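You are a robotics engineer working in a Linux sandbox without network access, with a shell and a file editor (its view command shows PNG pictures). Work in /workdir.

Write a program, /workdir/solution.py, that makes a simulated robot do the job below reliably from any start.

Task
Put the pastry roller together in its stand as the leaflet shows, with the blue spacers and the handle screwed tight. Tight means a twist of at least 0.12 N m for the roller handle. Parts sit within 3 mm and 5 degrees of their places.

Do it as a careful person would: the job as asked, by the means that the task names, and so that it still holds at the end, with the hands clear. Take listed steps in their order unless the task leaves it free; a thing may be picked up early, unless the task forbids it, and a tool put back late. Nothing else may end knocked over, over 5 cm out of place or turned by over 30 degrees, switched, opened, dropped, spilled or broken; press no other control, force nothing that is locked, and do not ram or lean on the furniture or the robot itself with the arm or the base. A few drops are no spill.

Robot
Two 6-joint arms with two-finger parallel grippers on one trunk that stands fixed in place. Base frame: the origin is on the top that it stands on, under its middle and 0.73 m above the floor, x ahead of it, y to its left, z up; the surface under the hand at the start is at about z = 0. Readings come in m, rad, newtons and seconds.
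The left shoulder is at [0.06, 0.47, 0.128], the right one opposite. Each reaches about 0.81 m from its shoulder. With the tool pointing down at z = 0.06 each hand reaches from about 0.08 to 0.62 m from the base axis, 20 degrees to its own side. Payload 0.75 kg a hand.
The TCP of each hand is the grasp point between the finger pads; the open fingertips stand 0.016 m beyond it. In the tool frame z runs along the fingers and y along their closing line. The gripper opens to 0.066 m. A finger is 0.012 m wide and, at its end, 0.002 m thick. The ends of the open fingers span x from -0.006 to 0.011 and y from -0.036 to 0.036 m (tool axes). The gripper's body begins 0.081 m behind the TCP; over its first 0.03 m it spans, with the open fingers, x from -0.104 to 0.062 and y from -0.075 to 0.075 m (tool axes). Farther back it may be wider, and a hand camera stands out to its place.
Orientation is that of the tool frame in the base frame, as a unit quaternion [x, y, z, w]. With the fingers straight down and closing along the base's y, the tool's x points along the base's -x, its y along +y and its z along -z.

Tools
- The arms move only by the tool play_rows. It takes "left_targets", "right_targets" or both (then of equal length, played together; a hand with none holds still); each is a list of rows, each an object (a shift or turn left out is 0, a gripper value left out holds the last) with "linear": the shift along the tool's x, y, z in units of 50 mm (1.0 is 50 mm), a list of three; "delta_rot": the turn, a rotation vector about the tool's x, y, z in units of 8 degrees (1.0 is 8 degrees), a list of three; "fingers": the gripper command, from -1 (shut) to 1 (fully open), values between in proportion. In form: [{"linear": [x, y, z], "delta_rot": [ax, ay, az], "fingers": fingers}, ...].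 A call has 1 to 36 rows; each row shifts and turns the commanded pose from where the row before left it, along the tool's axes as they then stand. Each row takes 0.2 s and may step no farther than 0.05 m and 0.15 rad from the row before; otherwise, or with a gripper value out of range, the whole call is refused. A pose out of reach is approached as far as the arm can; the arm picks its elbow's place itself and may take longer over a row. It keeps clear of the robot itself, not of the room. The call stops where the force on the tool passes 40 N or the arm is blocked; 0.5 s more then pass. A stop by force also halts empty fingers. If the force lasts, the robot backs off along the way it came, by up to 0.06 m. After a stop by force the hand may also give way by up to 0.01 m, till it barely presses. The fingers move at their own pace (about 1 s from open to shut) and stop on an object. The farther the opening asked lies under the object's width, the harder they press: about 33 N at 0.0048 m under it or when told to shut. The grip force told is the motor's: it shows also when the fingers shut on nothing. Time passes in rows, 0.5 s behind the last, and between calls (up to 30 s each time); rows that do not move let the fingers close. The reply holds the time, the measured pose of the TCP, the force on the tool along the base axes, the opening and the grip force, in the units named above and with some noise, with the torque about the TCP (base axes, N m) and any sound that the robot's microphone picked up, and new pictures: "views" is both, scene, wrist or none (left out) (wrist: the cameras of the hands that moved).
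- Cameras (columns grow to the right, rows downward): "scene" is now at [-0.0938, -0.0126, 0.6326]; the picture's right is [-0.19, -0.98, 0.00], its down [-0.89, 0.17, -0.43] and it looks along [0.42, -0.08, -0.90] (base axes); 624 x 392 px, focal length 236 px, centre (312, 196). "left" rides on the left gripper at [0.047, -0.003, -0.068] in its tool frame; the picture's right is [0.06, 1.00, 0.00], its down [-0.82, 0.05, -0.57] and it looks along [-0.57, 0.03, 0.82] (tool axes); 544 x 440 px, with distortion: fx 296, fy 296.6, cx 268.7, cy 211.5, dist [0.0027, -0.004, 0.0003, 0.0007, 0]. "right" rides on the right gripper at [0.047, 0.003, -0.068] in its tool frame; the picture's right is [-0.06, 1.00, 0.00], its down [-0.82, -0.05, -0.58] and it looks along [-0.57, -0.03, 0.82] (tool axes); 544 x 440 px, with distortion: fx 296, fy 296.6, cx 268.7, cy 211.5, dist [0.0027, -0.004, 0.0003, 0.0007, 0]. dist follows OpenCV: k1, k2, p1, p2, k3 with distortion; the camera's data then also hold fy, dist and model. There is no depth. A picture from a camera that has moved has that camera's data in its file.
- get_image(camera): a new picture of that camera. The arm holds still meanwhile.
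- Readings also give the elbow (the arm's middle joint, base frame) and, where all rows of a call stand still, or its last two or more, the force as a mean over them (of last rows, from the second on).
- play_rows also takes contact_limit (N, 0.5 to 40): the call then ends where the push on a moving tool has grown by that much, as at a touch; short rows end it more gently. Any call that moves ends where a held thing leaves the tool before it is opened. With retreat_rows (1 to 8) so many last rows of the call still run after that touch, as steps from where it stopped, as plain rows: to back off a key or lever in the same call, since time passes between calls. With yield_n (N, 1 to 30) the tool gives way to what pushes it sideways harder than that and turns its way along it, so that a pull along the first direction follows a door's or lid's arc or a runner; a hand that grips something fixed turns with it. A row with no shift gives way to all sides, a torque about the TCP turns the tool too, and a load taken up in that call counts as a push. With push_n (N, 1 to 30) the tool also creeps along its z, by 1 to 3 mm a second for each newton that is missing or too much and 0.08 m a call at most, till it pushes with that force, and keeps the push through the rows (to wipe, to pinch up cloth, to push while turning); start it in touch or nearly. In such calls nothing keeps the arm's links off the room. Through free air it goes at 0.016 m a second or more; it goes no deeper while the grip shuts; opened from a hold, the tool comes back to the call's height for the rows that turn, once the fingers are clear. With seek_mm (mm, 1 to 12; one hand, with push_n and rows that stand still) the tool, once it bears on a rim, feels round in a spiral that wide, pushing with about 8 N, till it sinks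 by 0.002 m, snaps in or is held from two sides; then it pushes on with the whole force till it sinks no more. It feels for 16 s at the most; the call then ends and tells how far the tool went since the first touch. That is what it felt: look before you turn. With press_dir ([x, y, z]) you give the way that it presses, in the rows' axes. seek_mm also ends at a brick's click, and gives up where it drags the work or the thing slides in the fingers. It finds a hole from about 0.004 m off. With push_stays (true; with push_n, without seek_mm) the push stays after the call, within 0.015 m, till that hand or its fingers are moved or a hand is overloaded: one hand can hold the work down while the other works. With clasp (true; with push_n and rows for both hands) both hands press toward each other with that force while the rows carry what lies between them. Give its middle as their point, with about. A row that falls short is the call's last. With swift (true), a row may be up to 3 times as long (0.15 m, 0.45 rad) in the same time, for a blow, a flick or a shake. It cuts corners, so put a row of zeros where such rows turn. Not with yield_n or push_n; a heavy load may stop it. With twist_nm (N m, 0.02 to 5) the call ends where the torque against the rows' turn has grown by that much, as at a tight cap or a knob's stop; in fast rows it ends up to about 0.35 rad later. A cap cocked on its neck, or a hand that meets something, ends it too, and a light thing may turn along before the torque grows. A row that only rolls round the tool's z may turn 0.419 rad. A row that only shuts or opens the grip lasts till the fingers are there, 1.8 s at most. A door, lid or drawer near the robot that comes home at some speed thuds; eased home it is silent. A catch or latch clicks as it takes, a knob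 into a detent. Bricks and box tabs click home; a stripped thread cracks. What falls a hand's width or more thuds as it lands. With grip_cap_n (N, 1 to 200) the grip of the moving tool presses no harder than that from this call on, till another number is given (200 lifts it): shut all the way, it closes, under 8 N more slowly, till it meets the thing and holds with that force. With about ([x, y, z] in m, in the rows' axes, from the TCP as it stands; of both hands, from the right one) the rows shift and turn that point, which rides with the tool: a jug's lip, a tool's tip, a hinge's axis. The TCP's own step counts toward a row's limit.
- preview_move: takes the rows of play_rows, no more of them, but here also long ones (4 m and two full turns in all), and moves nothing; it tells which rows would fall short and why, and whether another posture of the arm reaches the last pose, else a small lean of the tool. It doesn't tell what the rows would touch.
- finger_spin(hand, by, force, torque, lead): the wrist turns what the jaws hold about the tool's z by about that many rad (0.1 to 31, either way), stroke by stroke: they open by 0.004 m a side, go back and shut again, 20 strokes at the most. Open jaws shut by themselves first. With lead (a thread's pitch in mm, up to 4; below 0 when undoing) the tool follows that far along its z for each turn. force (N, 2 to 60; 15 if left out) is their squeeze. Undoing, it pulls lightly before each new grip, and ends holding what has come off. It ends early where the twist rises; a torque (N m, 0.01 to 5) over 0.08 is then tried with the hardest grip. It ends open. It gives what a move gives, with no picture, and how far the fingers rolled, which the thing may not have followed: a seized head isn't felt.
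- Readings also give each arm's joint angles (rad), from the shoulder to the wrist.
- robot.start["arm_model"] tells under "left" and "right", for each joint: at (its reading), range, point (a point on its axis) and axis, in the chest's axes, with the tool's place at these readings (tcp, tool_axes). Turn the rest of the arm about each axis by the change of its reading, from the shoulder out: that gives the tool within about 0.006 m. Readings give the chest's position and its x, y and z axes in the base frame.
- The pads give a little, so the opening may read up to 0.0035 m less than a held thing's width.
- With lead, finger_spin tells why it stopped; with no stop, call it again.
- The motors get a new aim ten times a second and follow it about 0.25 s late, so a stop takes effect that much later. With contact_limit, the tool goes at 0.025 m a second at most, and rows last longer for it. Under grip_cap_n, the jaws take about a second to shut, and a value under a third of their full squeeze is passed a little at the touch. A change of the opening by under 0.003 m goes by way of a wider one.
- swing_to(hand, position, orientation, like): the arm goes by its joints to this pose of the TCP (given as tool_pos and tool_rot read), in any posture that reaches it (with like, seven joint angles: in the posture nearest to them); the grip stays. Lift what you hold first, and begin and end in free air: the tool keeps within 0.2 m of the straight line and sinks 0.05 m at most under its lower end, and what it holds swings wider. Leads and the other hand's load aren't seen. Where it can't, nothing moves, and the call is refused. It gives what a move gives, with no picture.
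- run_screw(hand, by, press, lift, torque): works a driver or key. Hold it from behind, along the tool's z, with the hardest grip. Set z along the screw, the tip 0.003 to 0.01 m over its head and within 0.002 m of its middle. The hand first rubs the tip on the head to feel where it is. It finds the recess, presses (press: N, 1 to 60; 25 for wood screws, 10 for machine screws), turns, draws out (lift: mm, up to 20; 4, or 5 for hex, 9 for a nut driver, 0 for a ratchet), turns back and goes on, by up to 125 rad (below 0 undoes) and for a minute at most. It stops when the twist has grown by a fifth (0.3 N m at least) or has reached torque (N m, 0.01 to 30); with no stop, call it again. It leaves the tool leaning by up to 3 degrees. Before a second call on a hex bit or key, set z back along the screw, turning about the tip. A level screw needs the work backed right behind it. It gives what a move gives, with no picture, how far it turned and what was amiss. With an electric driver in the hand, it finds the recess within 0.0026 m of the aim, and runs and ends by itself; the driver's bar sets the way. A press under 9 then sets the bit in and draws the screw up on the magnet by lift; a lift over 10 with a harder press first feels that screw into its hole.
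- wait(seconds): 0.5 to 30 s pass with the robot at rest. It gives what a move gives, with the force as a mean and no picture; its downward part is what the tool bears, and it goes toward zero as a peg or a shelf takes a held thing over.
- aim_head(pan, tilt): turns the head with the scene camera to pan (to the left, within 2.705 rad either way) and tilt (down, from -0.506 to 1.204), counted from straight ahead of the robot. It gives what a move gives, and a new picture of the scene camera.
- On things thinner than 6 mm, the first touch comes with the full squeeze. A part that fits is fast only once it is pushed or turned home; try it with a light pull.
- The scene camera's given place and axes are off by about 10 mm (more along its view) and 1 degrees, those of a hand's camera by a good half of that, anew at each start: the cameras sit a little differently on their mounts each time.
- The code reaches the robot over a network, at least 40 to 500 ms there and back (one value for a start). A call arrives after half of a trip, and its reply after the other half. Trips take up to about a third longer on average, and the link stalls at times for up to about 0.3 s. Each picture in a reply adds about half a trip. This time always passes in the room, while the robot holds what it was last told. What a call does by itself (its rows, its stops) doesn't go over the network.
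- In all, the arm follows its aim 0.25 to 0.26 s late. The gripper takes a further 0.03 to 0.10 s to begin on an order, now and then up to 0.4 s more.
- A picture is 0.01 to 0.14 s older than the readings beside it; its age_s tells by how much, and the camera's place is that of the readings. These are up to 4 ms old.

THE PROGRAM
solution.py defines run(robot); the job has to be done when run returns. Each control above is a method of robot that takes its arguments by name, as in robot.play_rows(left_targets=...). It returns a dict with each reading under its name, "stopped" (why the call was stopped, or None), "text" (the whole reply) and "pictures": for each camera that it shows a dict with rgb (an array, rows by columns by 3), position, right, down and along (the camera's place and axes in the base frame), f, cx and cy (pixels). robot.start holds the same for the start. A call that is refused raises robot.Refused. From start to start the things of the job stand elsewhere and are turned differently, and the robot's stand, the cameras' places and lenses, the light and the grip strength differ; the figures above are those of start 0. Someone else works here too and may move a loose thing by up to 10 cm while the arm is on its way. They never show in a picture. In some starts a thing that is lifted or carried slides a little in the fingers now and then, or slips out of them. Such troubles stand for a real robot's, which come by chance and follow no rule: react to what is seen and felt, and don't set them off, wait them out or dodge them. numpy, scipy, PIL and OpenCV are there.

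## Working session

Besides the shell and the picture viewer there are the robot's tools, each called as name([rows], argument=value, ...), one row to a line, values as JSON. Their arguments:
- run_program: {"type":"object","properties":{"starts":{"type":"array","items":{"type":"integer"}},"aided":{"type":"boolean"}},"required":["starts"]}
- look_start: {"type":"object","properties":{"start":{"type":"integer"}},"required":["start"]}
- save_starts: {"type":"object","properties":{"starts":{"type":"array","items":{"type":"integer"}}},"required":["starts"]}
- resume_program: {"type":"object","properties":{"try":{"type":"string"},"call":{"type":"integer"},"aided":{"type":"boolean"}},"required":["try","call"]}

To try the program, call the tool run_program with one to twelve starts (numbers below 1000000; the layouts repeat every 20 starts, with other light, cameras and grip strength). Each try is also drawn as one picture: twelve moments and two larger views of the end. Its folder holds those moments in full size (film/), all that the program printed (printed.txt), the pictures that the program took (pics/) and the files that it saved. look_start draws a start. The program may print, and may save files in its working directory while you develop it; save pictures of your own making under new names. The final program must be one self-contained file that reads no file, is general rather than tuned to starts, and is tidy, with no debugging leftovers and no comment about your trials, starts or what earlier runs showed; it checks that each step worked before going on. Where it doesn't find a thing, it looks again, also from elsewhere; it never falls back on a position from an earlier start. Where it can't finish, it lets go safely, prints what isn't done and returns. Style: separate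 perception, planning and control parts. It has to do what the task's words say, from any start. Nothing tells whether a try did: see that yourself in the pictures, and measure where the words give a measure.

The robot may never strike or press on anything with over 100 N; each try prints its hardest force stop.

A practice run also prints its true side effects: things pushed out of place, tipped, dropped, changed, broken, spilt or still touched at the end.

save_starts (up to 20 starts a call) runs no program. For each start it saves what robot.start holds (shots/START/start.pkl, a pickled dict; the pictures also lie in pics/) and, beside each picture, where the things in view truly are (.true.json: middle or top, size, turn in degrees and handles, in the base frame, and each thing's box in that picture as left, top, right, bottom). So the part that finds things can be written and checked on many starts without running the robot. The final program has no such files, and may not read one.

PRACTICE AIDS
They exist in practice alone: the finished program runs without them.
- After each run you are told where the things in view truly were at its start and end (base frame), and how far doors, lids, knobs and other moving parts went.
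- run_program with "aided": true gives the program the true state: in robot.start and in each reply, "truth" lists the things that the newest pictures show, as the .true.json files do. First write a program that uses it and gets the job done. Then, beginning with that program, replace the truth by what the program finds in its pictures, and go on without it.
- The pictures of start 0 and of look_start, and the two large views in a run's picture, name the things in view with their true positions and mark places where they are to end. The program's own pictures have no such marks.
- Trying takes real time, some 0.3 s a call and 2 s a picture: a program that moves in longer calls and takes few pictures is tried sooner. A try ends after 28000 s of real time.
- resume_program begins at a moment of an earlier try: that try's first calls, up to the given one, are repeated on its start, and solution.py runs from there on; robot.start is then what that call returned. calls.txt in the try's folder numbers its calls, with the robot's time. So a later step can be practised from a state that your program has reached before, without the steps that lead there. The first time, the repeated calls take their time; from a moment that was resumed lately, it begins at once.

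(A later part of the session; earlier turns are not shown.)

```bash
cd /workdir && ls && cmp solution.py final_v1.py && wc -l src/*.py && cat src/d_control.py
```

```text
ax.py
base.py
build.sh
cap.py
ed.py
exp1.py
final.py
final_v1.py
lib.py
mont.py
o1.py
o10.py
o11.py
o12.py
o13.py
o14.py
o15.py
o16.py
o17.py
o18.py
o19.py
o2.py
o20.py
o21.py
o22.py
o23.py
o24.py
o25.py
o26.py
o27.py
o28.py
o29.py
o3.py
o30.py
o31.py
o32.py
o33.py
o34.py
o4.py
o5.py
o6.py
o7.py
o8.py
o9.py
pics
rp.py
runs
sh.py
shots
solution.py
src
src_v1
src_v2
src_v3
start0
t1.py
t2.py
t3.py
tt.py
v
vis0.py
x1.py
x_mischief.py
xh.py
  361 src/a_geometry.py
  685 src/b_perception.py
  284 src/c_planning.py
  179 src/d_control.py
  386 src/e_job.py
   70 src/z_dev.py
 1965 total
# ======================================================================================
# Control
# ======================================================================================

def row(six=np.zeros(6), gap=None):
    """One row of play_rows: a shift and a turn in the tool's axes, and the fingers' opening."""
    order = {"linear": (six[:3] / 0.05).tolist(), "delta_rot": (six[3:] / (8 * DEG)).tolist()}
    if gap is not None:
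        order["fingers"] = float(np.clip(2 * gap / FULL_GAP - 1, -1, 1))
    return order


class Arm:
    """Drives one soft arm in joint space, aiming each joint past its sag and its friction."""
    MOST_TRIM = np.array([15, 20, 30, 15, 15, 15]) / 1000

    def __init__(self, robot, name):
        self.robot, self.name, self.reply = robot, name, robot.start
        camera = View(robot.start["pictures"][name]).pose
        self.linkage = Linkage(robot.start["arm_model"][name], robot.start["chest position"],
                               inv(self.read_pose) @ camera)
        self.aim, self.aim_known = self.q - self.lag(self.q), False
        self.trim = np.zeros((2, 6))  # learnt extra lag of each joint, going down and going up
        self.load = None  # the held thing, posed in the hand's frame
        self.took_from = None  # the pose in which that lay

    def reading(self, name):
        return np.array(self.reply[f"{self.name}_{name}"])

    @property
    def read_pose(self):
        return frame(Rotation.from_quat(self.reading("tool_rot")).as_matrix(), self.reading("tool_pos"))

    @property
    def q(self):
        return self.linkage.read_joints(self.read_pose)

    @property
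    def hand(self):
        return self.linkage.hand(self.q)

    @property
    def gap(self):
        return float(self.reading("finger_gap"))

    @property
    def holding(self):
        return bool(self.load) and self.gap > 2 * MM

    @property
    def twist(self):
        """The torque with which the hand turns clockwise, seen from behind."""
        return -self.reading("torque") @ self.read_pose[:3, Z]

    def lag(self, q, way=0):
        """How far beyond its aim each joint comes to rest after moving this way."""
        reach = self.linkage.levers(q)[0]
        sag = np.array([0, 2 + 38 * reach, 7, 0, 0, 0])
        friction = np.array([2, 4 + 27 * reach, 11, 4, 6, 4])
        return (sag - friction * way) / 1000

    def send(self, rows, **options):
        """Plays the rows. If they are not played to the end, the aim is no longer known."""
        try:
            for start in range(0, len(rows), 36):
                targets = {f"{self.name}_targets": rows[start:start + 36]}
                self.reply = self.robot.play_rows(**targets, **options)
                if self.reply["stopped"] or "out of reach" in self.reply["text"]:
                    raise Stopped(self.reply["stopped"] or f"the {self.name} arm fell short")
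        except (Stopped, self.robot.Refused):
            self.aim, self.aim_known = self.q - self.lag(self.q), False
            raise

    def anchor(self):
        """Orders the present posture in absolute terms, after which the aim is known exactly."""
        aim = self.q - self.lag(self.q)
        pose = self.linkage.read_pose(aim)
        with suppress(self.robot.Refused):
            self.reply = self.robot.swing_to(
                hand=self.name, position=pose[:3, 3].tolist(),
                orientation=Rotation.from_matrix(pose[:3, :3]).as_quat().tolist(),
                like=np.insert(aim * self.linkage.signs, 2, 0).tolist())
            self.aim, self.aim_known = aim, not self.reply["stopped"]

    def play(self, aims, gap=None, **options):
        """Sends rows that lead through the aimed postures, the first one setting the fingers."""
        rows, last = [], self.linkage.read_pose(self.aim)
        for aim in aims:
            six = as_six(inv(last) @ self.linkage.read_pose(aim))
            count = int(max(norm(six[:3]) / 0.045, norm(six[3:]) / 0.14)) + 1
            for pose in self.linkage.read_pose(np.linspace(self.aim, aim, count + 1)[1:]):
                rows.append(row(as_six(inv(last) @ pose), None if rows else gap))
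                last = pose
            self.aim = aim
        self.send(rows, **options)

    def aims_for(self, path):
        """The aims that make the joints pass through these postures; unmoved joints keep theirs."""
        aims, aim, held, way = [], self.aim, path[0], np.zeros(6)
        for q in path[1:]:
            moving = (np.abs(q - held) > 0.0015) | ((q - held) * way > 0)
            way, held = np.where(moving, np.sign(q - held), way), np.where(moving, q, held)
            aim = np.where(moving, q - self.lag(q, way) - np.where(way > 0, *self.trim[::-1]), aim)
            aims.append(aim)
        return aims, way

    def paced(self, path, pace):
        """The path resampled to one posture a row, at most pace apart, easing in and out."""
        poses = self.linkage.read_pose(path)
        six = as_six(inv(poses[:-1]) @ poses[1:])
        rows = np.r_[0, np.cumsum(np.maximum(norm(six[:, :3], axis=1) / pace,
                                             norm(six[:, 3:], axis=1) / 0.12) + 1e-9)]
        steps = np.r_[0, 0.5, np.ones(max(int(rows[-1]), 1)), 0.5, 0.2]
        moments = np.cumsum(steps) * rows[-1] / steps.sum()
        return np.stack([np.interp(moments, rows, joint) for joint in path.T], 1)

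    def follow(self, path, pace=0.03, free=True, **options):
        """Moves through the postures; in free air it learns from where the joints end up."""
        if not self.aim_known:
            self.anchor()
        path = self.paced(path, pace) if pace else path
        aims, way = self.aims_for(path)
        self.play(aims + aims[-1:], **options)
        if free and self.aim_known:
            slid = np.nonzero((path[-1] - path[-4:][0]) * way > 0.012)[0]
            miss = np.clip(self.q - path[-1], -0.015, 0.015)
            self.trim[(way[slid] > 0).astype(int), slid] += 0.7 * miss[slid]
            self.trim = np.clip(self.trim, -self.MOST_TRIM, self.MOST_TRIM)

    def slide(self, goal, pace=0.015, **options):
        """Moves the hand to a pose along a straight line."""
        path = straight_line(self.linkage, self.hand, goal)
        if self.linkage.freedom(path[-1]) < min(-0.15, self.linkage.freedom(path[0])):
            raise Setback("the place is out of the arm's reach")
        self.follow(path, pace, **options)

    def stiff_wrist(self, goal, point):
        """The posture that brings a point of the hand to its goal by the three big joints alone."""
        q, wanted = self.q, apply(goal, point[None])[0]
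        for _ in range(3):
            places = apply(self.linkage.hand(q + 1e-5 * np.eye(4, 6, -1)), point[None])[:, 0]
            q[:3] += np.linalg.solve((places[1:] - places[0]).T / 1e-5, wanted - places[0])
        return q

    def settle(self, goal, point=PINCH, across=0.8 * MM, height=2 * MM, tries=12):
        """Brings a point of the hand close to its goal. Stuck joints get a short run-up."""
        for attempt in range(tries):
            miss = (apply(self.hand, point[None]) - apply(goal, point[None]))[0]
            q, target = self.q, self.linkage.joints(goal)
            if np.abs(target - q)[3:].max() > 0.014 + 0.001 * attempt:
                redo = np.abs(target - q) > (0.002, 0.002, 0.002, 0.007, 0.007, 0.007)
            elif max(norm(miss[:2]) / across, abs(miss[Z]) / height) > 1 + 0.1 * attempt:
                target = self.stiff_wrist(goal, point)
                redo = np.abs(target - q) > np.r_[1.2 * across, np.full(2, min(2 * across, height)), 1, 1, 1]
                redo[np.abs(target - q).argmax()] = True
            else:
                break
            target = np.where(redo, target, q)
            run_up = redo * np.array([0.014, 0.014, 0.014, 0.02, 0.02, 0.02])
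            self.follow(np.vstack([q, target - np.outer([1, 1, 0.6, 0.25, 0], run_up)]), pace=None)
        dbg('settle', attempt, (apply(self.hand, point[None]) - apply(goal, point[None]))[0] * 1000)

    def roll(self, angle, pace=0.4, gap=None, **options):
        """Turns the last joint alone, once the fingers have come to the gap."""
        count = int(abs(angle) / pace) + 1
        step = np.eye(6)[5] * angle / count
        self.aim = self.aim + count * step
        self.send([row(gap=gap)] * (gap is not None) + [row(step)] * count, **options)

    def grip(self, gap):
        self.send([row(gap=gap)])

    def look(self):
        self.send([row()], views="wrist")
        view = View(self.reply["pictures"][self.name])
        tool = frame((view.pose @ inv(self.linkage.mount))[:3, :3], self.reading("tool_pos"))
        return view.ride(self.linkage, self.linkage.read_joints(tool), self.gap)
```

```bash
cd /workdir && cat src/e_job.py
```

```text
# ======================================================================================
# The job
# ======================================================================================

HIGH_TOUR, MIDDLE_TOUR, LOW_TOUR = (0.24, 0.28), (0.11, 0.16), (0.06, 0.12)
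# Where a part is offered to its entry, try by try: millimetres off in x and y, and degrees turned.
OFFERS = ((0, 0, 0), (0, 0, 0), (1.5, 0, 12), (-1.5, 0, -12), (0, 1.5, 0), (0, -1.5, 0))
# The fingers' gaps round the handle. Shut all the way, they would squeeze it out as they turn it.
FREE_GAP, SPINNING_GAP, TIGHTENING_GAP = 44 * MM, 22.5 * MM, 18 * MM
TIGHT = 0.12  # N m


class Job:
    def __init__(self, robot):
        self.robot, self.random = robot, np.random.default_rng(0)
        self.arms = [Arm(robot, name) for name in ("left", "right")]
        self.bench = None
        self.head_error = np.eye(4)
        self.offered = False  # whether the next part may already be in the stand
        self.screwed, self.tight = 0.0, False

    # ---- Getting about

    def arm_of(self, linkage):
        return next(arm for arm in self.arms if arm.linkage is linkage)

    def arm_near(self, thing):
        return min(self.arms, key=lambda arm: norm(arm.linkage.shoulder - thing.middle))

    def go(self, arm, q, gap=None, margin=12 * MM):
        route = plan_route(self.bench, arm.linkage, arm.q, q, max(arm.gap, gap or 0), arm.load, margin)
        arm.follow(route, gap=gap)

    def park(self, but=None):
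        for arm in self.arms:
            if arm is not but and np.abs(arm.q - park_posture(arm.linkage)).max() > 0.15:
                self.go(arm, park_posture(arm.linkage), margin=25 * MM)

    def travel(self, arm, q, **options):
        """Takes an arm to a posture; the bench is for one arm at a time."""
        self.park(but=arm)
        self.go(arm, q, **options)

    # ---- Looking

    def overview(self, glance=0.0):
        """A picture from the head, turned aside by up to the angle glance."""
        pan, tilt = (0, 1.0) + self.random.uniform(-glance, glance, 2)
        view = View(self.robot.aim_head(pan=float(pan), tilt=float(tilt))["pictures"]["scene"])
        view.pose = view.pose @ self.head_error
        return view

    def tour(self, arm, heights, count, target=None):
        postures = tour_postures(self.bench, arm.linkage, heights, count, self.random, target)
        views = []
        for q in postures[::-1 if arm.q[5] > 0 else 1]:
            self.travel(arm, q, gap=FULL_GAP, margin=25 * MM)
            views.append(arm.look())
        return views

    def find_bench(self):
        """Takes the arms out of the head's sight and finds the board. Returns the view of it."""
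        for arm in self.arms:
            up = straight_line(arm.linkage, arm.hand, shift(z=max(0, 0.26 - arm.hand[Z, 3])) @ arm.hand)
            arm.follow(np.vstack([up, joint_line(up[-1], park_posture(arm.linkage))]), gap=FULL_GAP)
        fixed = [Thing(ARM_BASE, shift(*arm.linkage.shoulder[:2])) for arm in self.arms]
        for glance in (0, 0.1, 0.15, 0.2):
            view = self.overview(glance)
            board = Chart(view).board()
            if board:
                self.bench = Bench(board, fixed + [Thing(MAST, shift())])
                return view
        raise Setback("the board is not in sight")

    def survey(self):
        """Maps the bench, and learns from the things on it where the hands and cameras truly are."""
        views = [self.find_bench()]
        bench, head = self.bench, views[0].pose
        take_stock(bench, views)
        for arm in self.arms:
            high = self.tour(arm, HIGH_TOUR, 6)
            views += high
            jaws = find_jaws(high)
            calibrate(views, landmarks_of(bench), (45, 15, 0))
            take_stock(bench, views)
            if not bench.stand or not bench.of(AXLE):
                raise Setback("the stand and the axle are not both in sight")
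            views += self.tour(arm, LOW_TOUR, 4)
            agreement = calibrate(views, landmarks_of(bench), (15, 0))
            dbg('calibrated', jaws, agreement, six(arm.linkage.mount @ nudge(arm.linkage.errors[14:]) @ arm.linkage.jaws), arm.linkage.errors * 1000)
            if jaws < 0.8 or agreement < 0.6:
                raise Setback(f"the {arm.name} hand's pictures do not agree with each other")
        self.head_error = self.head_error @ inv(head) @ views[0].pose
        bench.fixed.append(Thing(CUP, shift(*bench.of(AXLE)[0].pose[:2, 3], BOARD_TOP)))

    def look_around(self, thorough):
        """Maps the bench anew from the head. The hands look for what is missing, and at what has fallen."""
        bench, views = self.bench, [self.overview(0.1 * thorough)]
        take_stock(bench, views)
        if thorough or not bench.complete:
            for arm in self.arms:
                views += self.tour(arm, HIGH_TOUR, 4)
            take_stock(bench, views)
        fallen = [thing for thing in bench.loose if not thing.upright]
        for thing in fallen:
            with suppress(Setback):
                views += self.tour(self.arm_near(thing), MIDDLE_TOUR, 3, thing.middle)
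        if fallen:
            take_stock(bench, views)
        if not bench.stand:
            raise Setback("the stand is not in sight")

    def sits(self, part, arm=None):
        """Whether a part is in its place, as seen by an arm that is there, or else from around it."""
        bench = self.bench
        if arm and in_place(bench, part, arm.look()):
            return True
        views = self.tour(self.arm_near(part), LOW_TOUR, 3, part.middle)
        seat = inv(bench.stand.pose) @ part.pose
        track_stand(bench, views)
        part.pose = bench.stand.pose @ seat
        return any(in_place(bench, part, view) for view in views)

    # ---- Taking and leaving things

    def reach_for(self, arm, grasp):
        """Brings the open fingers round a thing. False if it turns out to lie otherwise than known."""
        self.travel(arm, arm.linkage.joints(drawn_back(grasp.hand)), gap=grasp.gap)
        if not still_there(self.bench, grasp.thing, arm.look()):
            return False
        arm.slide(drawn_back(grasp.hand, 0.06), 10 * MM)
        if not still_there(self.bench, grasp.thing, arm.look()):
            arm.slide(drawn_back(arm.hand))
            return False
        arm.settle(grasp.hand, across=1.2 * MM, height=MM)
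        return True

    def take(self, arm, thing):
        arm.grip(0)
        arm.load = in_fingers(thing, arm.hand)
        arm.took_from = arm.hand @ arm.load.pose
        dbg('gap', arm.gap * 1000, arm.reading('grip_force'))
        if not -4 * MM < arm.gap - HOLDS[thing.shape].width < 1.5 * MM:
            self.let_go(arm)
            raise Setback(f"the fingers did not get the {thing.shape.name}")
        self.bench.loose.remove(thing)
        arm.slide(shift(z=45 * MM) @ arm.hand, 10 * MM)
        find_load(arm.load, arm.look())

    def let_go(self, arm):
        gap, arm.load = max(arm.gap, HOLDS[arm.load.shape].width) + LEAVING_PLAY, None
        arm.grip(gap)
        arm.slide(drawn_back(arm.hand), 12 * MM)

    def put_down(self, arm):
        """Stands the load on a free spot, or if it is held wrongly for that, lays it back."""
        load = arm.load
        cost, place = plan_standing(self.bench, arm.linkage, load)
        if np.isinf(cost):
            place = arm.took_from
        self.travel(arm, arm.linkage.joints(shift(z=45 * MM) @ place @ inv(load.pose)))
        with suppress(Setback):
            find_load(load, arm.look())
        with suppress(Stopped):
            for z in (35 * MM, -2 * MM):
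                arm.slide(shift(z=z) @ place @ inv(load.pose), 6 * MM, free=False)
        self.bench.loose.append(Thing(load.shape, place))
        self.let_go(arm)

    def fetch(self, shape):
        """Picks up a part for mounting. One that lies badly for that is first stood up elsewhere."""
        for _ in range(8):
            grasp = plan_fetch(self.bench, {arm.linkage: arm.q for arm in self.arms}, shape)
            arm = self.arm_of(grasp.linkage)
            dbg('fetch', shape.name, arm.name, grasp.final, grasp.thing.middle * 1000, tilt_of(grasp.thing.pose) / DEG, 'tilt', np.arctan2(grasp.pose[Z, X], -grasp.pose[Z, Z]) / DEG, grasp.gap * 1000, arm.linkage.joints(grasp.hand))
            if self.reach_for(arm, grasp):
                self.take(arm, grasp.thing)
                if grasp.final:
                    return arm
                self.put_down(arm)
        raise Setback(f"the {shape.name} could not be taken")

    # ---- Mounting a part

    def line_up(self, arm, looks):
        """Sees the load and the entry in the same pictures. Returns the load's pose at the entry."""
        bench, load, views = self.bench, arm.load, []
        cost, entry = plan_mounting(bench, arm.linkage, load)
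        if np.isinf(cost):
            raise Setback(f"the {load.shape.name} cannot be mounted as it is held")
        turned = inv(bench.entry) @ entry
        sides = entry @ shift(z=APPROACH) @ inv(load.pose) @ beside(load)
        for hand in sorted(sides, key=lambda hand: norm((hand - arm.hand)[:3, 3]))[:looks]:
            self.travel(arm, arm.linkage.joints(hand))
            views.append(arm.look())
            find_load(load, views[-1])
        track_stand(bench, views)
        return frame((bench.entry @ turned)[:3, :3], find_entry(bench, views))

    def lower(self, arm, entry):
        """Leads the load down from the entry in growing steps. False if it does not go in."""
        load = arm.load

        def hand_at(depth):
            return entry @ shift(z=-depth) @ inv(load.pose)

        def reached():
            return -(inv(entry) @ arm.hand @ load.pose)[Z, 3]

        arm.slide(hand_at(-APPROACH))
        find_load(load, arm.look())
        planned = plan_depth(self.bench, arm.linkage, load, entry)
        end, enough = (planned, 12 * MM) if load.shape.bore else (planned + 4 * MM, planned - 6.5 * MM)
        with suppress(Stopped):
            arm.settle(hand_at(-4 * MM), load.pose[:3, 3])
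            for depth in [step * MM for step in (3, 8, 16, 30, 60) if (step + 3) * MM < end] + [end]:
                arm.slide(hand_at(depth), 2 * MM + depth / 15, free=False)
                dbg('down', depth * 1000, six(inv(entry) @ arm.hand @ load.pose), arm.reading('contact_force'))
                if depth - reached() > 6.5 * MM:
                    break
        if arm.holding and reached() < enough:
            with suppress(Setback):
                find_load(load, arm.look())
            if reached() < enough:
                arm.slide(hand_at(-APPROACH), 6 * MM)
                return False
        return True

    def mount(self, arm):
        """Offers the load to its entry until it goes in, and leaves it there."""
        for attempt, (x, y, angle) in enumerate(OFFERS):
            entry = self.line_up(arm, 2 if attempt or arm.load.shape is HANDLE else 1)
            self.offered = True
            if self.lower(arm, entry @ shift(x * MM, y * MM) @ turn(Z, angle * DEG)):
                return self.let_go(arm)
        raise Setback(f"the {arm.load.shape.name} does not go into its place")

    def add_part(self):
        """Does the leaflet's next step, and sees that the part sits where it should."""
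        bench = self.bench
        part = Thing(LEAFLET[len(bench.built)][0], bench.seat)
        self.offered = self.offered and self.sits(part)
        if not self.offered:
            arm = self.fetch(part.shape)
            self.mount(arm)
            part.pose = bench.seat
            if not self.sits(part, arm):
                raise Setback(f"the {part.shape.name} is not in its place")
        bench.built.append(part)
        self.offered = False

    # ---- Screwing the handle down

    def straddle(self, arm, tilt, near):
        """Centres the open fingers on two flats of the handle, with the last joint near an angle."""
        handle = self.bench.built[-1]
        in_place(self.bench, handle, arm.look())
        q = spin_posture(arm.linkage, handle, tilt)
        q[5] = near + wrap(q[5] - near, 60 * DEG)
        if abs(q[5] - arm.q[5]) > 0.05:
            arm.roll(q[5] - arm.q[5])
        arm.settle(arm.linkage.hand(q), across=1.2 * MM, tries=4)

    def run_down(self, arm):
        """Spins the handle on with a light grip, slowly near the thread's end, until it resists."""
        handle, flats = self.bench.built[-1], arm.q[5]
        for _ in range(2 * THREAD_TURNS + 2):
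            free = THREAD_TURNS * 2 * np.pi - 0.45 - self.screwed
            stroke, pace = (min(free, 270 * DEG), 0.4) if free > 0.1 else (120 * DEG, 0.08)
            start = -stroke / 2 + wrap(flats + stroke / 2, 60 * DEG)
            arm.roll(start - arm.q[5], gap=FREE_GAP)
            try:
                arm.roll(stroke, pace, SPINNING_GAP, twist_nm=TIGHT)
            except Stopped:
                return arm.grip(FREE_GAP)
            finally:
                flats = arm.q[5]
                self.screwed += flats - start
                handle.pose = handle.pose @ turn(Z, start - flats) @ shift(z=(start - flats) * THREAD_PITCH / 2 / np.pi)
                dbg('stroke', self.screwed / 2 / np.pi, arm.twist, arm.gap * 1000, arm.hand[:3, 3] * 1000)
        arm.grip(FREE_GAP)
        raise Setback("the handle turns on without getting tight")

    def tighten(self, arm):
        """Turns on in small steps with a firm grip, until the twist is well over the one asked."""
        arm.roll(-0.2)
        arm.roll(0.2, 0.05)
        friction, twists = max(arm.twist, 0), [0, 0]
        for gap in (SPINNING_GAP, TIGHTENING_GAP):
            arm.grip(gap)
        prised_open = arm.gap + 0.8 * MM
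        with suppress(Stopped):
            while len(twists) < 22 and twists[-1] < 2.7 * TIGHT and arm.gap < prised_open:
                arm.roll(2 * DEG)
                twists.append(arm.twist - friction)
        self.tight = np.mean(sorted(twists)[-2:]) > 1.6 * TIGHT
        dbg('tighten', friction, np.array(twists), arm.gap * 1000, arm.reading('grip_force'))
        arm.grip(FREE_GAP)

    def confirm_handle(self, arm):
        if not self.sits(self.bench.built[-1], arm):
            self.bench.built.pop()
            self.offered, self.screwed, self.tight = True, 0.0, False
            raise Setback("the handle is not in its place")

    def screw_handle(self):
        bench = self.bench
        if len(bench.built) < len(LEAFLET):
            self.add_part()
        handle = bench.built[-1]
        linkage, tilt = plan_spin([arm.linkage for arm in self.arms], handle)
        arm = self.arm_of(linkage)
        end = bench.stand.pose[Z, 3] + LEAFLET[-1][1] - THREAD_TURNS * THREAD_PITCH

        def astride():
            return linkage.hand(spin_posture(linkage, handle, tilt))

        self.travel(arm, linkage.joints(drawn_back(astride())), gap=FULL_GAP)
        self.confirm_handle(arm)
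        self.travel(arm, linkage.joints(drawn_back(astride())))
        arm.slide(astride(), 10 * MM)
        home = arm.q[5]
        try:
            self.straddle(arm, tilt, home)
            for _ in range(8):
                if self.tight:
                    break
                self.run_down(arm)
                self.straddle(arm, tilt, home)
                if self.screwed > (THREAD_TURNS - 0.25) * 2 * np.pi or handle.pose[Z, 3] < end + 2 * MM:
                    self.tighten(arm)
        finally:
            arm.roll(home - arm.q[5], gap=FULL_GAP)
            arm.slide(drawn_back(arm.hand), 10 * MM)
        self.confirm_handle(arm)
        if not self.tight:
            raise Setback("the handle does not get tight")

    # ---- The whole

    def clear_hands(self):
        """Puts down what a hand still holds, and takes both arms away."""
        for arm in self.arms:
            if arm.holding:
                self.put_down(arm)
            arm.load = None
        self.park()

    def persist(self, step, tries=8):
        """Does a step; after a setback it clears the hands, looks around and tries again."""
        for attempt in range(tries):
            try:
                if attempt and self.bench:
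                    self.clear_hands()
                    if step != self.survey:
                        self.look_around(thorough=attempt > 1)
                return step()
            except (Setback, self.robot.Refused) as setback:
                dbg('SETBACK', setback)
                if attempt == tries - 1:
                    raise
                print(f"Trying again, as {setback}.")

    def work(self):
        self.persist(self.survey, 3)
        for _ in LEAFLET:
            self.persist(self.add_part)
        self.persist(self.screw_handle, 4)

    def undone(self):
        built = len(self.bench.built) if self.bench else 0
        steps = [f"mounting the {shape.name}" for shape, _ in LEAFLET[built:]]
        return steps + ["tightening the handle"] * (not self.tight)


def run(robot):
    job = Job(robot)
    try:
        job.work()
        print("The pastry roller is put together, and its handle is tight.")
    except (Setback, robot.Refused) as setback:
        print(f"Giving up, as {setback}. Not done: {', '.join(job.undone()) or 'the last check'}.")
    finally:
        if job.bench:
            with suppress(Setback, robot.Refused):
                job.persist(job.clear_hands, 3)
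```

```bash
cd /workdir && cat src/c_planning.py
```

```text
# ======================================================================================
# Planning
# ======================================================================================

def box_points(xs, ys, zs, step=14):
    axes = [np.linspace(a, b, int(np.ceil((b - a) / step)) + 1) for a, b in (xs, ys, zs)]
    grid = np.stack(np.meshgrid(*axes), -1).reshape(-1, 3)
    return grid[((grid == grid.min(0)) | (grid == grid.max(0))).any(1)] * MM


# The hand without its fingers: slide, camera, wrist, and the housing opposite the camera.
HAND_BODY = np.vstack([
    box_points((-28, 28), (-75, 75), (-110, -68)),
    box_points((35, 62), (-12, 12), (-84, -64), 8),
    box_points((-35, 35), (-35, 35), (-230, -125), 24),
    np.array([(x, y, z) for y in range(-39, 40, 13) for x, z in (
        (-40, -104), (-53, -98), (-66, -92), (-80, -86), (-93, -93), (-105, -101), (-111, -113),
        (-112, -126), (-90, -137), (-65, -145))]) * MM])
CAMERA_PLACE = np.array([47, 0, -68]) * MM


def lean(heading, tilt):
    """The hand with PINCH at the origin, tilted to point along the heading, the camera on top.

    A negative tilt points it the other way, with the camera underneath.
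    """
    return turn(Z, heading + np.pi) @ turn(Y, np.pi + tilt) @ shift(*-PINCH)


def surface_points(shape):
    return np.vstack([rim_points(part, z, 1)[0][::2] for part in shape.sections
                      for z in np.linspace(part.low, part.high, 2 + int((part.high - part.low) / 0.02))])


def clearance(bench, linkage, q, gap, load=None, taking=None):
    """Spare room in each posture; the fingers may meet the floor and the thing they are taking."""
    hands = linkage.hand(q)
    levels = np.array([np.interp(np.linspace(-16, 58, 11) * MM, -FINGER[:, 0], column)
                       for column in FINGER.T]).T
    tips = np.vstack([finger_corners(gap, side, levels).reshape(-1, 3) for side in (1, -1)])
    if load:
        tips = np.vstack([tips, apply(load.pose, surface_points(load.shape))])
    forearm = apply(linkage.elbow(q), np.linspace(0, linkage.fore, 9)[:, None] * UP)
    spare = np.full(len(q), 0.05)
    for points, margin, over_floor, skip in ((apply(hands, tips), 1 * MM, -3 * MM, taking),
                                             (apply(hands, HAND_BODY), 7 * MM, 7 * MM, None),
                                             (forearm, 45 * MM, 45 * MM, None)):
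        height = points[..., Z] - bench.floor(points) - over_floor
        spare = np.minimum(spare, np.minimum(bench.room(points, skip) - margin, height).min(-1))
    return spare


def joint_line(start, end, step=0.05):
    return np.linspace(start, end, int(np.abs(end - start).max() / step) + 2)


def straight_line(linkage, start, end, step=5 * MM):
    """Postures that take the hand from one pose to another along a straight line."""
    six = as_six(inv(start) @ end)
    count = int(max(norm(six[:3]) / step, norm(six[3:]) / 0.05)) + 2
    return linkage.joints(start @ nudge(np.linspace(0, 1, count)[:, None] * six))


def plan_route(bench, linkage, start, goal, gap, load=None, margin=12 * MM):
    """The lowest way from posture to posture that keeps clear: up, across and down again."""
    here, there = linkage.hand(start), linkage.hand(goal)
    ends = clearance(bench, linkage, np.array([start, goal]), gap, load)

    def lift(pose, z, spare):
        leg = straight_line(linkage, pose, shift(z=max(z - pose[Z, 3], 0)) @ pose, 10 * MM)
        good = linkage.freedom(leg) > min(0, linkage.freedom(leg[0])) - 0.01
        good &= clearance(bench, linkage, leg, gap, load) > min(margin, spare) - 2 * MM
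        return leg[:max(1, np.cumprod(good).sum())]

    for drawn_in in (0, 0.3, 0.6):
        for z in np.arange(min(here[Z, 3], there[Z, 3]), 0.48, 0.04):
            up, down = lift(here, z, ends[0]), lift(there, z, ends[1])
            via = (up[-1] + down[-1]) / 2 + drawn_in * np.array([0, -1, 0.8, 0, 0.2, 0])
            across = np.vstack([joint_line(up[-1], via), joint_line(via, down[-1])])
            places = linkage.hand(across)[:, None, :3, 3]
            gone = norm(places - np.array([here, there])[:, :3, 3], axis=-1)
            needed = np.minimum((ends - 2 * MM + 0.2 * gone).min(1), margin)
            if (clearance(bench, linkage, across, gap, load) > needed).all():
                return np.vstack([up, across, down[::-1]])
    if margin > 0:
        return plan_route(bench, linkage, start, goal, gap, load, 0)
    raise Setback("there is no clear way for the arm")


def park_posture(linkage):
    x, y = linkage.shoulder[:2]
    return linkage.joints(shift(x + 0.24, y + 0.03 * np.sign(y), 0.25) @ lean(np.pi, 0))


def tour_postures(bench, linkage, heights, count, random, target=None):
    """Postures, as unlike as may be, from which a hand's camera sees a target, or else the board."""
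    tries, side = 700, np.sign(linkage.shoulder[Y])
    hands = lean(random.uniform(-np.pi, np.pi, tries), random.uniform(-15, 35, tries) * DEG)
    looks = (hands @ linkage.mount)[:, :3, Z]
    if target is None:
        spots = random.uniform((-0.06, -0.03, 0), (0.03, 0.2, 0), (tries, 3)) * (1, side, 1)
        target = apply(bench.board.pose, spots)
    hands[:, :3, 3] = target + looks * (random.uniform(*heights, tries) / looks[:, Z])[:, None]
    q = linkage.joints(hands)
    q = q[(linkage.freedom(q) > 0.1) & (clearance(bench, linkage, q, FULL_GAP) > 0.03)]
    if len(q) < count:
        raise Setback("the hand has nowhere to look from")
    chosen = [q[:, 5].argmin(), q[:, 5].argmax()]
    while len(chosen) < count:
        apart = norm((q[:, None] - q[chosen]) * (1, 1.5, 1, 1.5, 1.5, 0.5), axis=-1)
        chosen.append(apart.min(1).argmax())
    return sorted(q[chosen], key=lambda posture: posture[5])


def drawn_back(hands, share=1.0):
    """The poses from which hands reach in: up and back, in the plane between their fingers."""
    across = hands[..., :3, Y]
    back, up = unit(np.cross(across, UP)), unit(UP - across * across[..., Z:])
    wristward = 0.1 * hands[..., :3, X] - hands[..., :3, Z]
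    back *= np.sign((back * wristward).sum(-1, keepdims=True))
    return frame(position=np.asarray(share)[..., None] * (40 * MM * back + 55 * MM * up)) @ hands


def effort(bench, linkage, hands, gap, taking=None):
    """The cost of each row of hand poses; infinite where one is out of reach or has no room."""
    q = linkage.joints(hands)
    freedom = linkage.freedom(q).min(1)
    able = (freedom > 0) & (np.abs(np.diff(q, axis=1)) < 1.5).all((1, 2))
    spare = np.full(len(q), -1.0)
    if able.any():
        room = clearance(bench, linkage, q[able].reshape(-1, 6), gap, taking=taking)
        spare[able] = room.reshape(able.sum(), -1).min(1)
    cost = np.exp(-np.abs(freedom) / 0.15) + np.exp(-np.abs(spare) / (5 * MM))
    return np.where(spare > 0, cost + 2 * linkage.levers(q)[:, 0, 0] + 0.2 * np.abs(q[:, 0, 3]), np.inf)


@dataclass(frozen=True)
class Hold:
    """How a part is held: how far up, how wide it is there, and the hand's tilts, best first."""
    height: float
    width: float
    tilts: tuple


HOLDS = {WHEEL: Hold(15 * MM, 22 * MM, (29, 20, 38, 10)),
         SPACER: Hold(3.2 * MM, 24 * MM, (29, 20, 38, 10)),
         AXLE: Hold(76 * MM, 8 * MM, (-27, -35)),
         HANDLE: Hold(14 * MM, 24 * MM, (-15, -23, -31, -6))}
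LYING_TILTS = (-55, 55, -70, 70, -85, 85)
SPARE_TILTS = (48, 0, -20, -42)  # good enough to get a part out of a tight spot
# How much wider than a part the fingers open: to take it, with and without room, and to leave it.
TAKING_PLAYS, LEAVING_PLAY = (20 * MM, 11 * MM), 12 * MM
APPROACH = 10 * MM


@dataclass
class Grasp:
    thing: Thing
    linkage: Linkage
    pose: np.ndarray  # of the hand, in the thing's frame
    gap: float
    final: bool  # whether the thing can be mounted as it is then held

    @property
    def hand(self):
        return self.thing.pose @ self.pose


def hands_on(thing, tilt):
    """The poses, in a thing's own frame, in which a hand of this tilt to its axis can take it."""
    headings = np.arange(30, 390, 60 if thing.shape is HANDLE else 15) * DEG
    poses = shift(z=HOLDS[thing.shape].height) @ lean(headings, tilt)
    if thing.tumbled:
        poses = np.concatenate([shift(z=out * MM) @ poses @ shift(z=6 * MM) for out in (4, 30, 60)])
    elif thing.lying:
        poses = shift(z=2 * MM) @ poses @ shift(z=3 * MM)
        if thing.shape.bore:
            poses = np.concatenate([poses, shift(z=thing.shape.height) @ turn(X, np.pi) @ poses])
    return poses


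def plan_grasp(bench, postures, thing, play, final):
    """The grasp that suits both taking a thing and mounting it, or else standing it up; or None.

    postures tells for each linkage how it stands now.
    """
    best, hold = (np.inf, None), HOLDS[thing.shape]
    gap, plan_use = hold.width + play, plan_mounting if final else plan_standing
    tilts = LYING_TILTS if thing.lying else hold.tilts + SPARE_TILTS * (not final)
    for rank, tilt in enumerate(tilts):
        poses = hands_on(thing, tilt * DEG)
        hands = drawn_back(thing.pose @ poses[:, None], (0, 0.2, 0.5, 1))
        for linkage, q in postures.items():
            costs = 0.6 * rank + effort(bench, linkage, hands, gap, thing)
            costs += 0.25 * np.sqrt(np.abs(linkage.joints(hands[:, -1]) - q).max(1))
            costs += 20 * poses[:, Z, 3] * thing.tumbled
            for i in np.argsort(costs)[:4 if thing.shape is AXLE else 1]:
                if costs[i] < best[0]:
                    load = Thing(thing.shape, inv(poses[i]))
                    cost = costs[i] + plan_use(bench.without(thing), linkage, load)[0]
                    best = min(best, (cost, Grasp(thing, linkage, poses[i], gap, final)), key=first)
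    return best[1]


def right_way_up(load):
    """The load's pose; a ring is alike at both ends, and its foot is the end away from the hand."""
    if load.shape.bore and load.pose[Z, Z] > 0:
        return load.pose @ shift(z=load.shape.height) @ turn(X, np.pi)
    return load.pose


def beside(load):
    """Two shifts of the hand, sideways and level, that show its camera what is under the load."""
    pose = right_way_up(load)
    level = unit(np.cross(pose[:3, Z], (0, 1, 0)))
    sight_normal = np.array([np.cos(18 * DEG), 0, np.sin(18 * DEG)])
    off = (pose[:3, 3] - APPROACH * pose[:3, Z] - CAMERA_PLACE) @ sight_normal
    slope = level @ sight_normal
    along = np.clip(off * slope / (slope ** 2 + 0.02), -30 * MM, 90 * MM)
    return frame(position=along * level + np.array([(0, 45, 0), (0, -45, 0)]) * MM)


def plan_mounting(bench, linkage, load):
    """Cost and pose of the load at the entry, turned so that the arm can bring it down there."""
    poses = bench.entry @ turn(Z, np.arange(0, 360, 60 if load.shape is AXLE else 10) * DEG)
    depth = min(bench.entry[Z, 3] - bench.seat[Z, 3], 60 * MM)
    hands = poses[:, None] @ shift(z=np.array([APPROACH, -depth])) @ inv(right_way_up(load))
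    hands = np.concatenate([hands[:, :1] @ beside(load), hands, drawn_back(hands[:, 1:])], 1)
    costs = effort(bench, linkage, hands, HOLDS[load.shape].width + LEAVING_PLAY)
    return costs.min(), poses[costs.argmin()]


def plan_depth(bench, linkage, load, entry):
    """How far the hand can lead a part down before its own body would meet the axle's tip."""
    depths = np.linspace(0, bench.entry[Z, 3] - bench.seat[Z, 3], 40)
    q = linkage.joints(entry @ shift(z=-depths) @ inv(load.pose))
    clear = clearance(bench, linkage, q, HOLDS[load.shape].width) > 0
    return depths[np.cumprod(clear | (depths < 60 * MM)).sum() - 1]


def plan_standing(bench, linkage, load):
    """Cost and pose of the load upright on a free spot that both arms reach, or the axle in its cup."""
    spots = apply(bench.board.pose, np.insert(square_grid(0.12, 0.035) * (1, 2.2), Z, 0, 1))
    if load.shape is AXLE:
        spots = np.array([thing.pose[:3, 3] for thing in bench.fixed if thing.shape is CUP])
    room = bench.room(spots + 10 * MM * UP)
    costs = 3 * norm(spots[:, :2] - (0.2, 0), axis=1) + 3 * np.exp(-(room - 0.03) / 0.02)
    chosen = np.argsort(costs + 10 * (room < 0.035))[:8]
    poses = (frame(position=spots[chosen, None]) @ turn(Z, np.arange(12) * 30 * DEG)).reshape(-1, 4, 4)
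    hands = drawn_back(poses[:, None] @ inv(right_way_up(load)), (0, 0.5, 1))
    costs = costs[chosen].repeat(12) + effort(bench, linkage, hands, HOLDS[load.shape].width + LEAVING_PLAY)
    return costs.min(), poses[costs.argmin()]


def plan_fetch(bench, postures, shape):
    """A grasp for one of the loose things of this shape, by choice an upright one near the stand."""
    things = bench.of(shape)
    things.sort(key=lambda thing: (not thing.upright, norm(thing.middle - bench.stand.middle)))
    for final, play, thing in product((True, False), TAKING_PLAYS, things):
        grasp = plan_grasp(bench, postures, thing, play, final)
        if grasp:
            return grasp
    raise Setback(f"no {shape.name} is within reach" if things else f"no {shape.name} is in sight")


def spin_posture(linkage, handle, tilt):
    """The posture with the fingers along two flats and the wrist's axis through the handle's."""
    foot = handle.pose[:3, 3]
    inward = np.arctan2(*(linkage.shoulder - foot)[[Y, X]])
    tool = shift(*foot) @ shift(z=13 * MM) @ lean(inward, -tilt) @ shift(PINCH[X])
    q = linkage.joints(tool @ linkage.mount @ nudge(linkage.errors[14:]) @ linkage.jaws)
    q[5] += wrap(yaw_of(linkage.hand(q)) - yaw_of(handle.pose) - 30 * DEG, 60 * DEG)
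    return q


def plan_spin(linkages, handle):
    """The linkage that can stand most upright over the handle, and the tilt that it needs."""
    for tilt in np.arange(20) * DEG:
        for linkage in linkages:
            if linkage.freedom(spin_posture(linkage, handle, tilt)) > 0.1:
                return linkage, tilt
    raise Setback("the stand is too far away to turn the handle")
```

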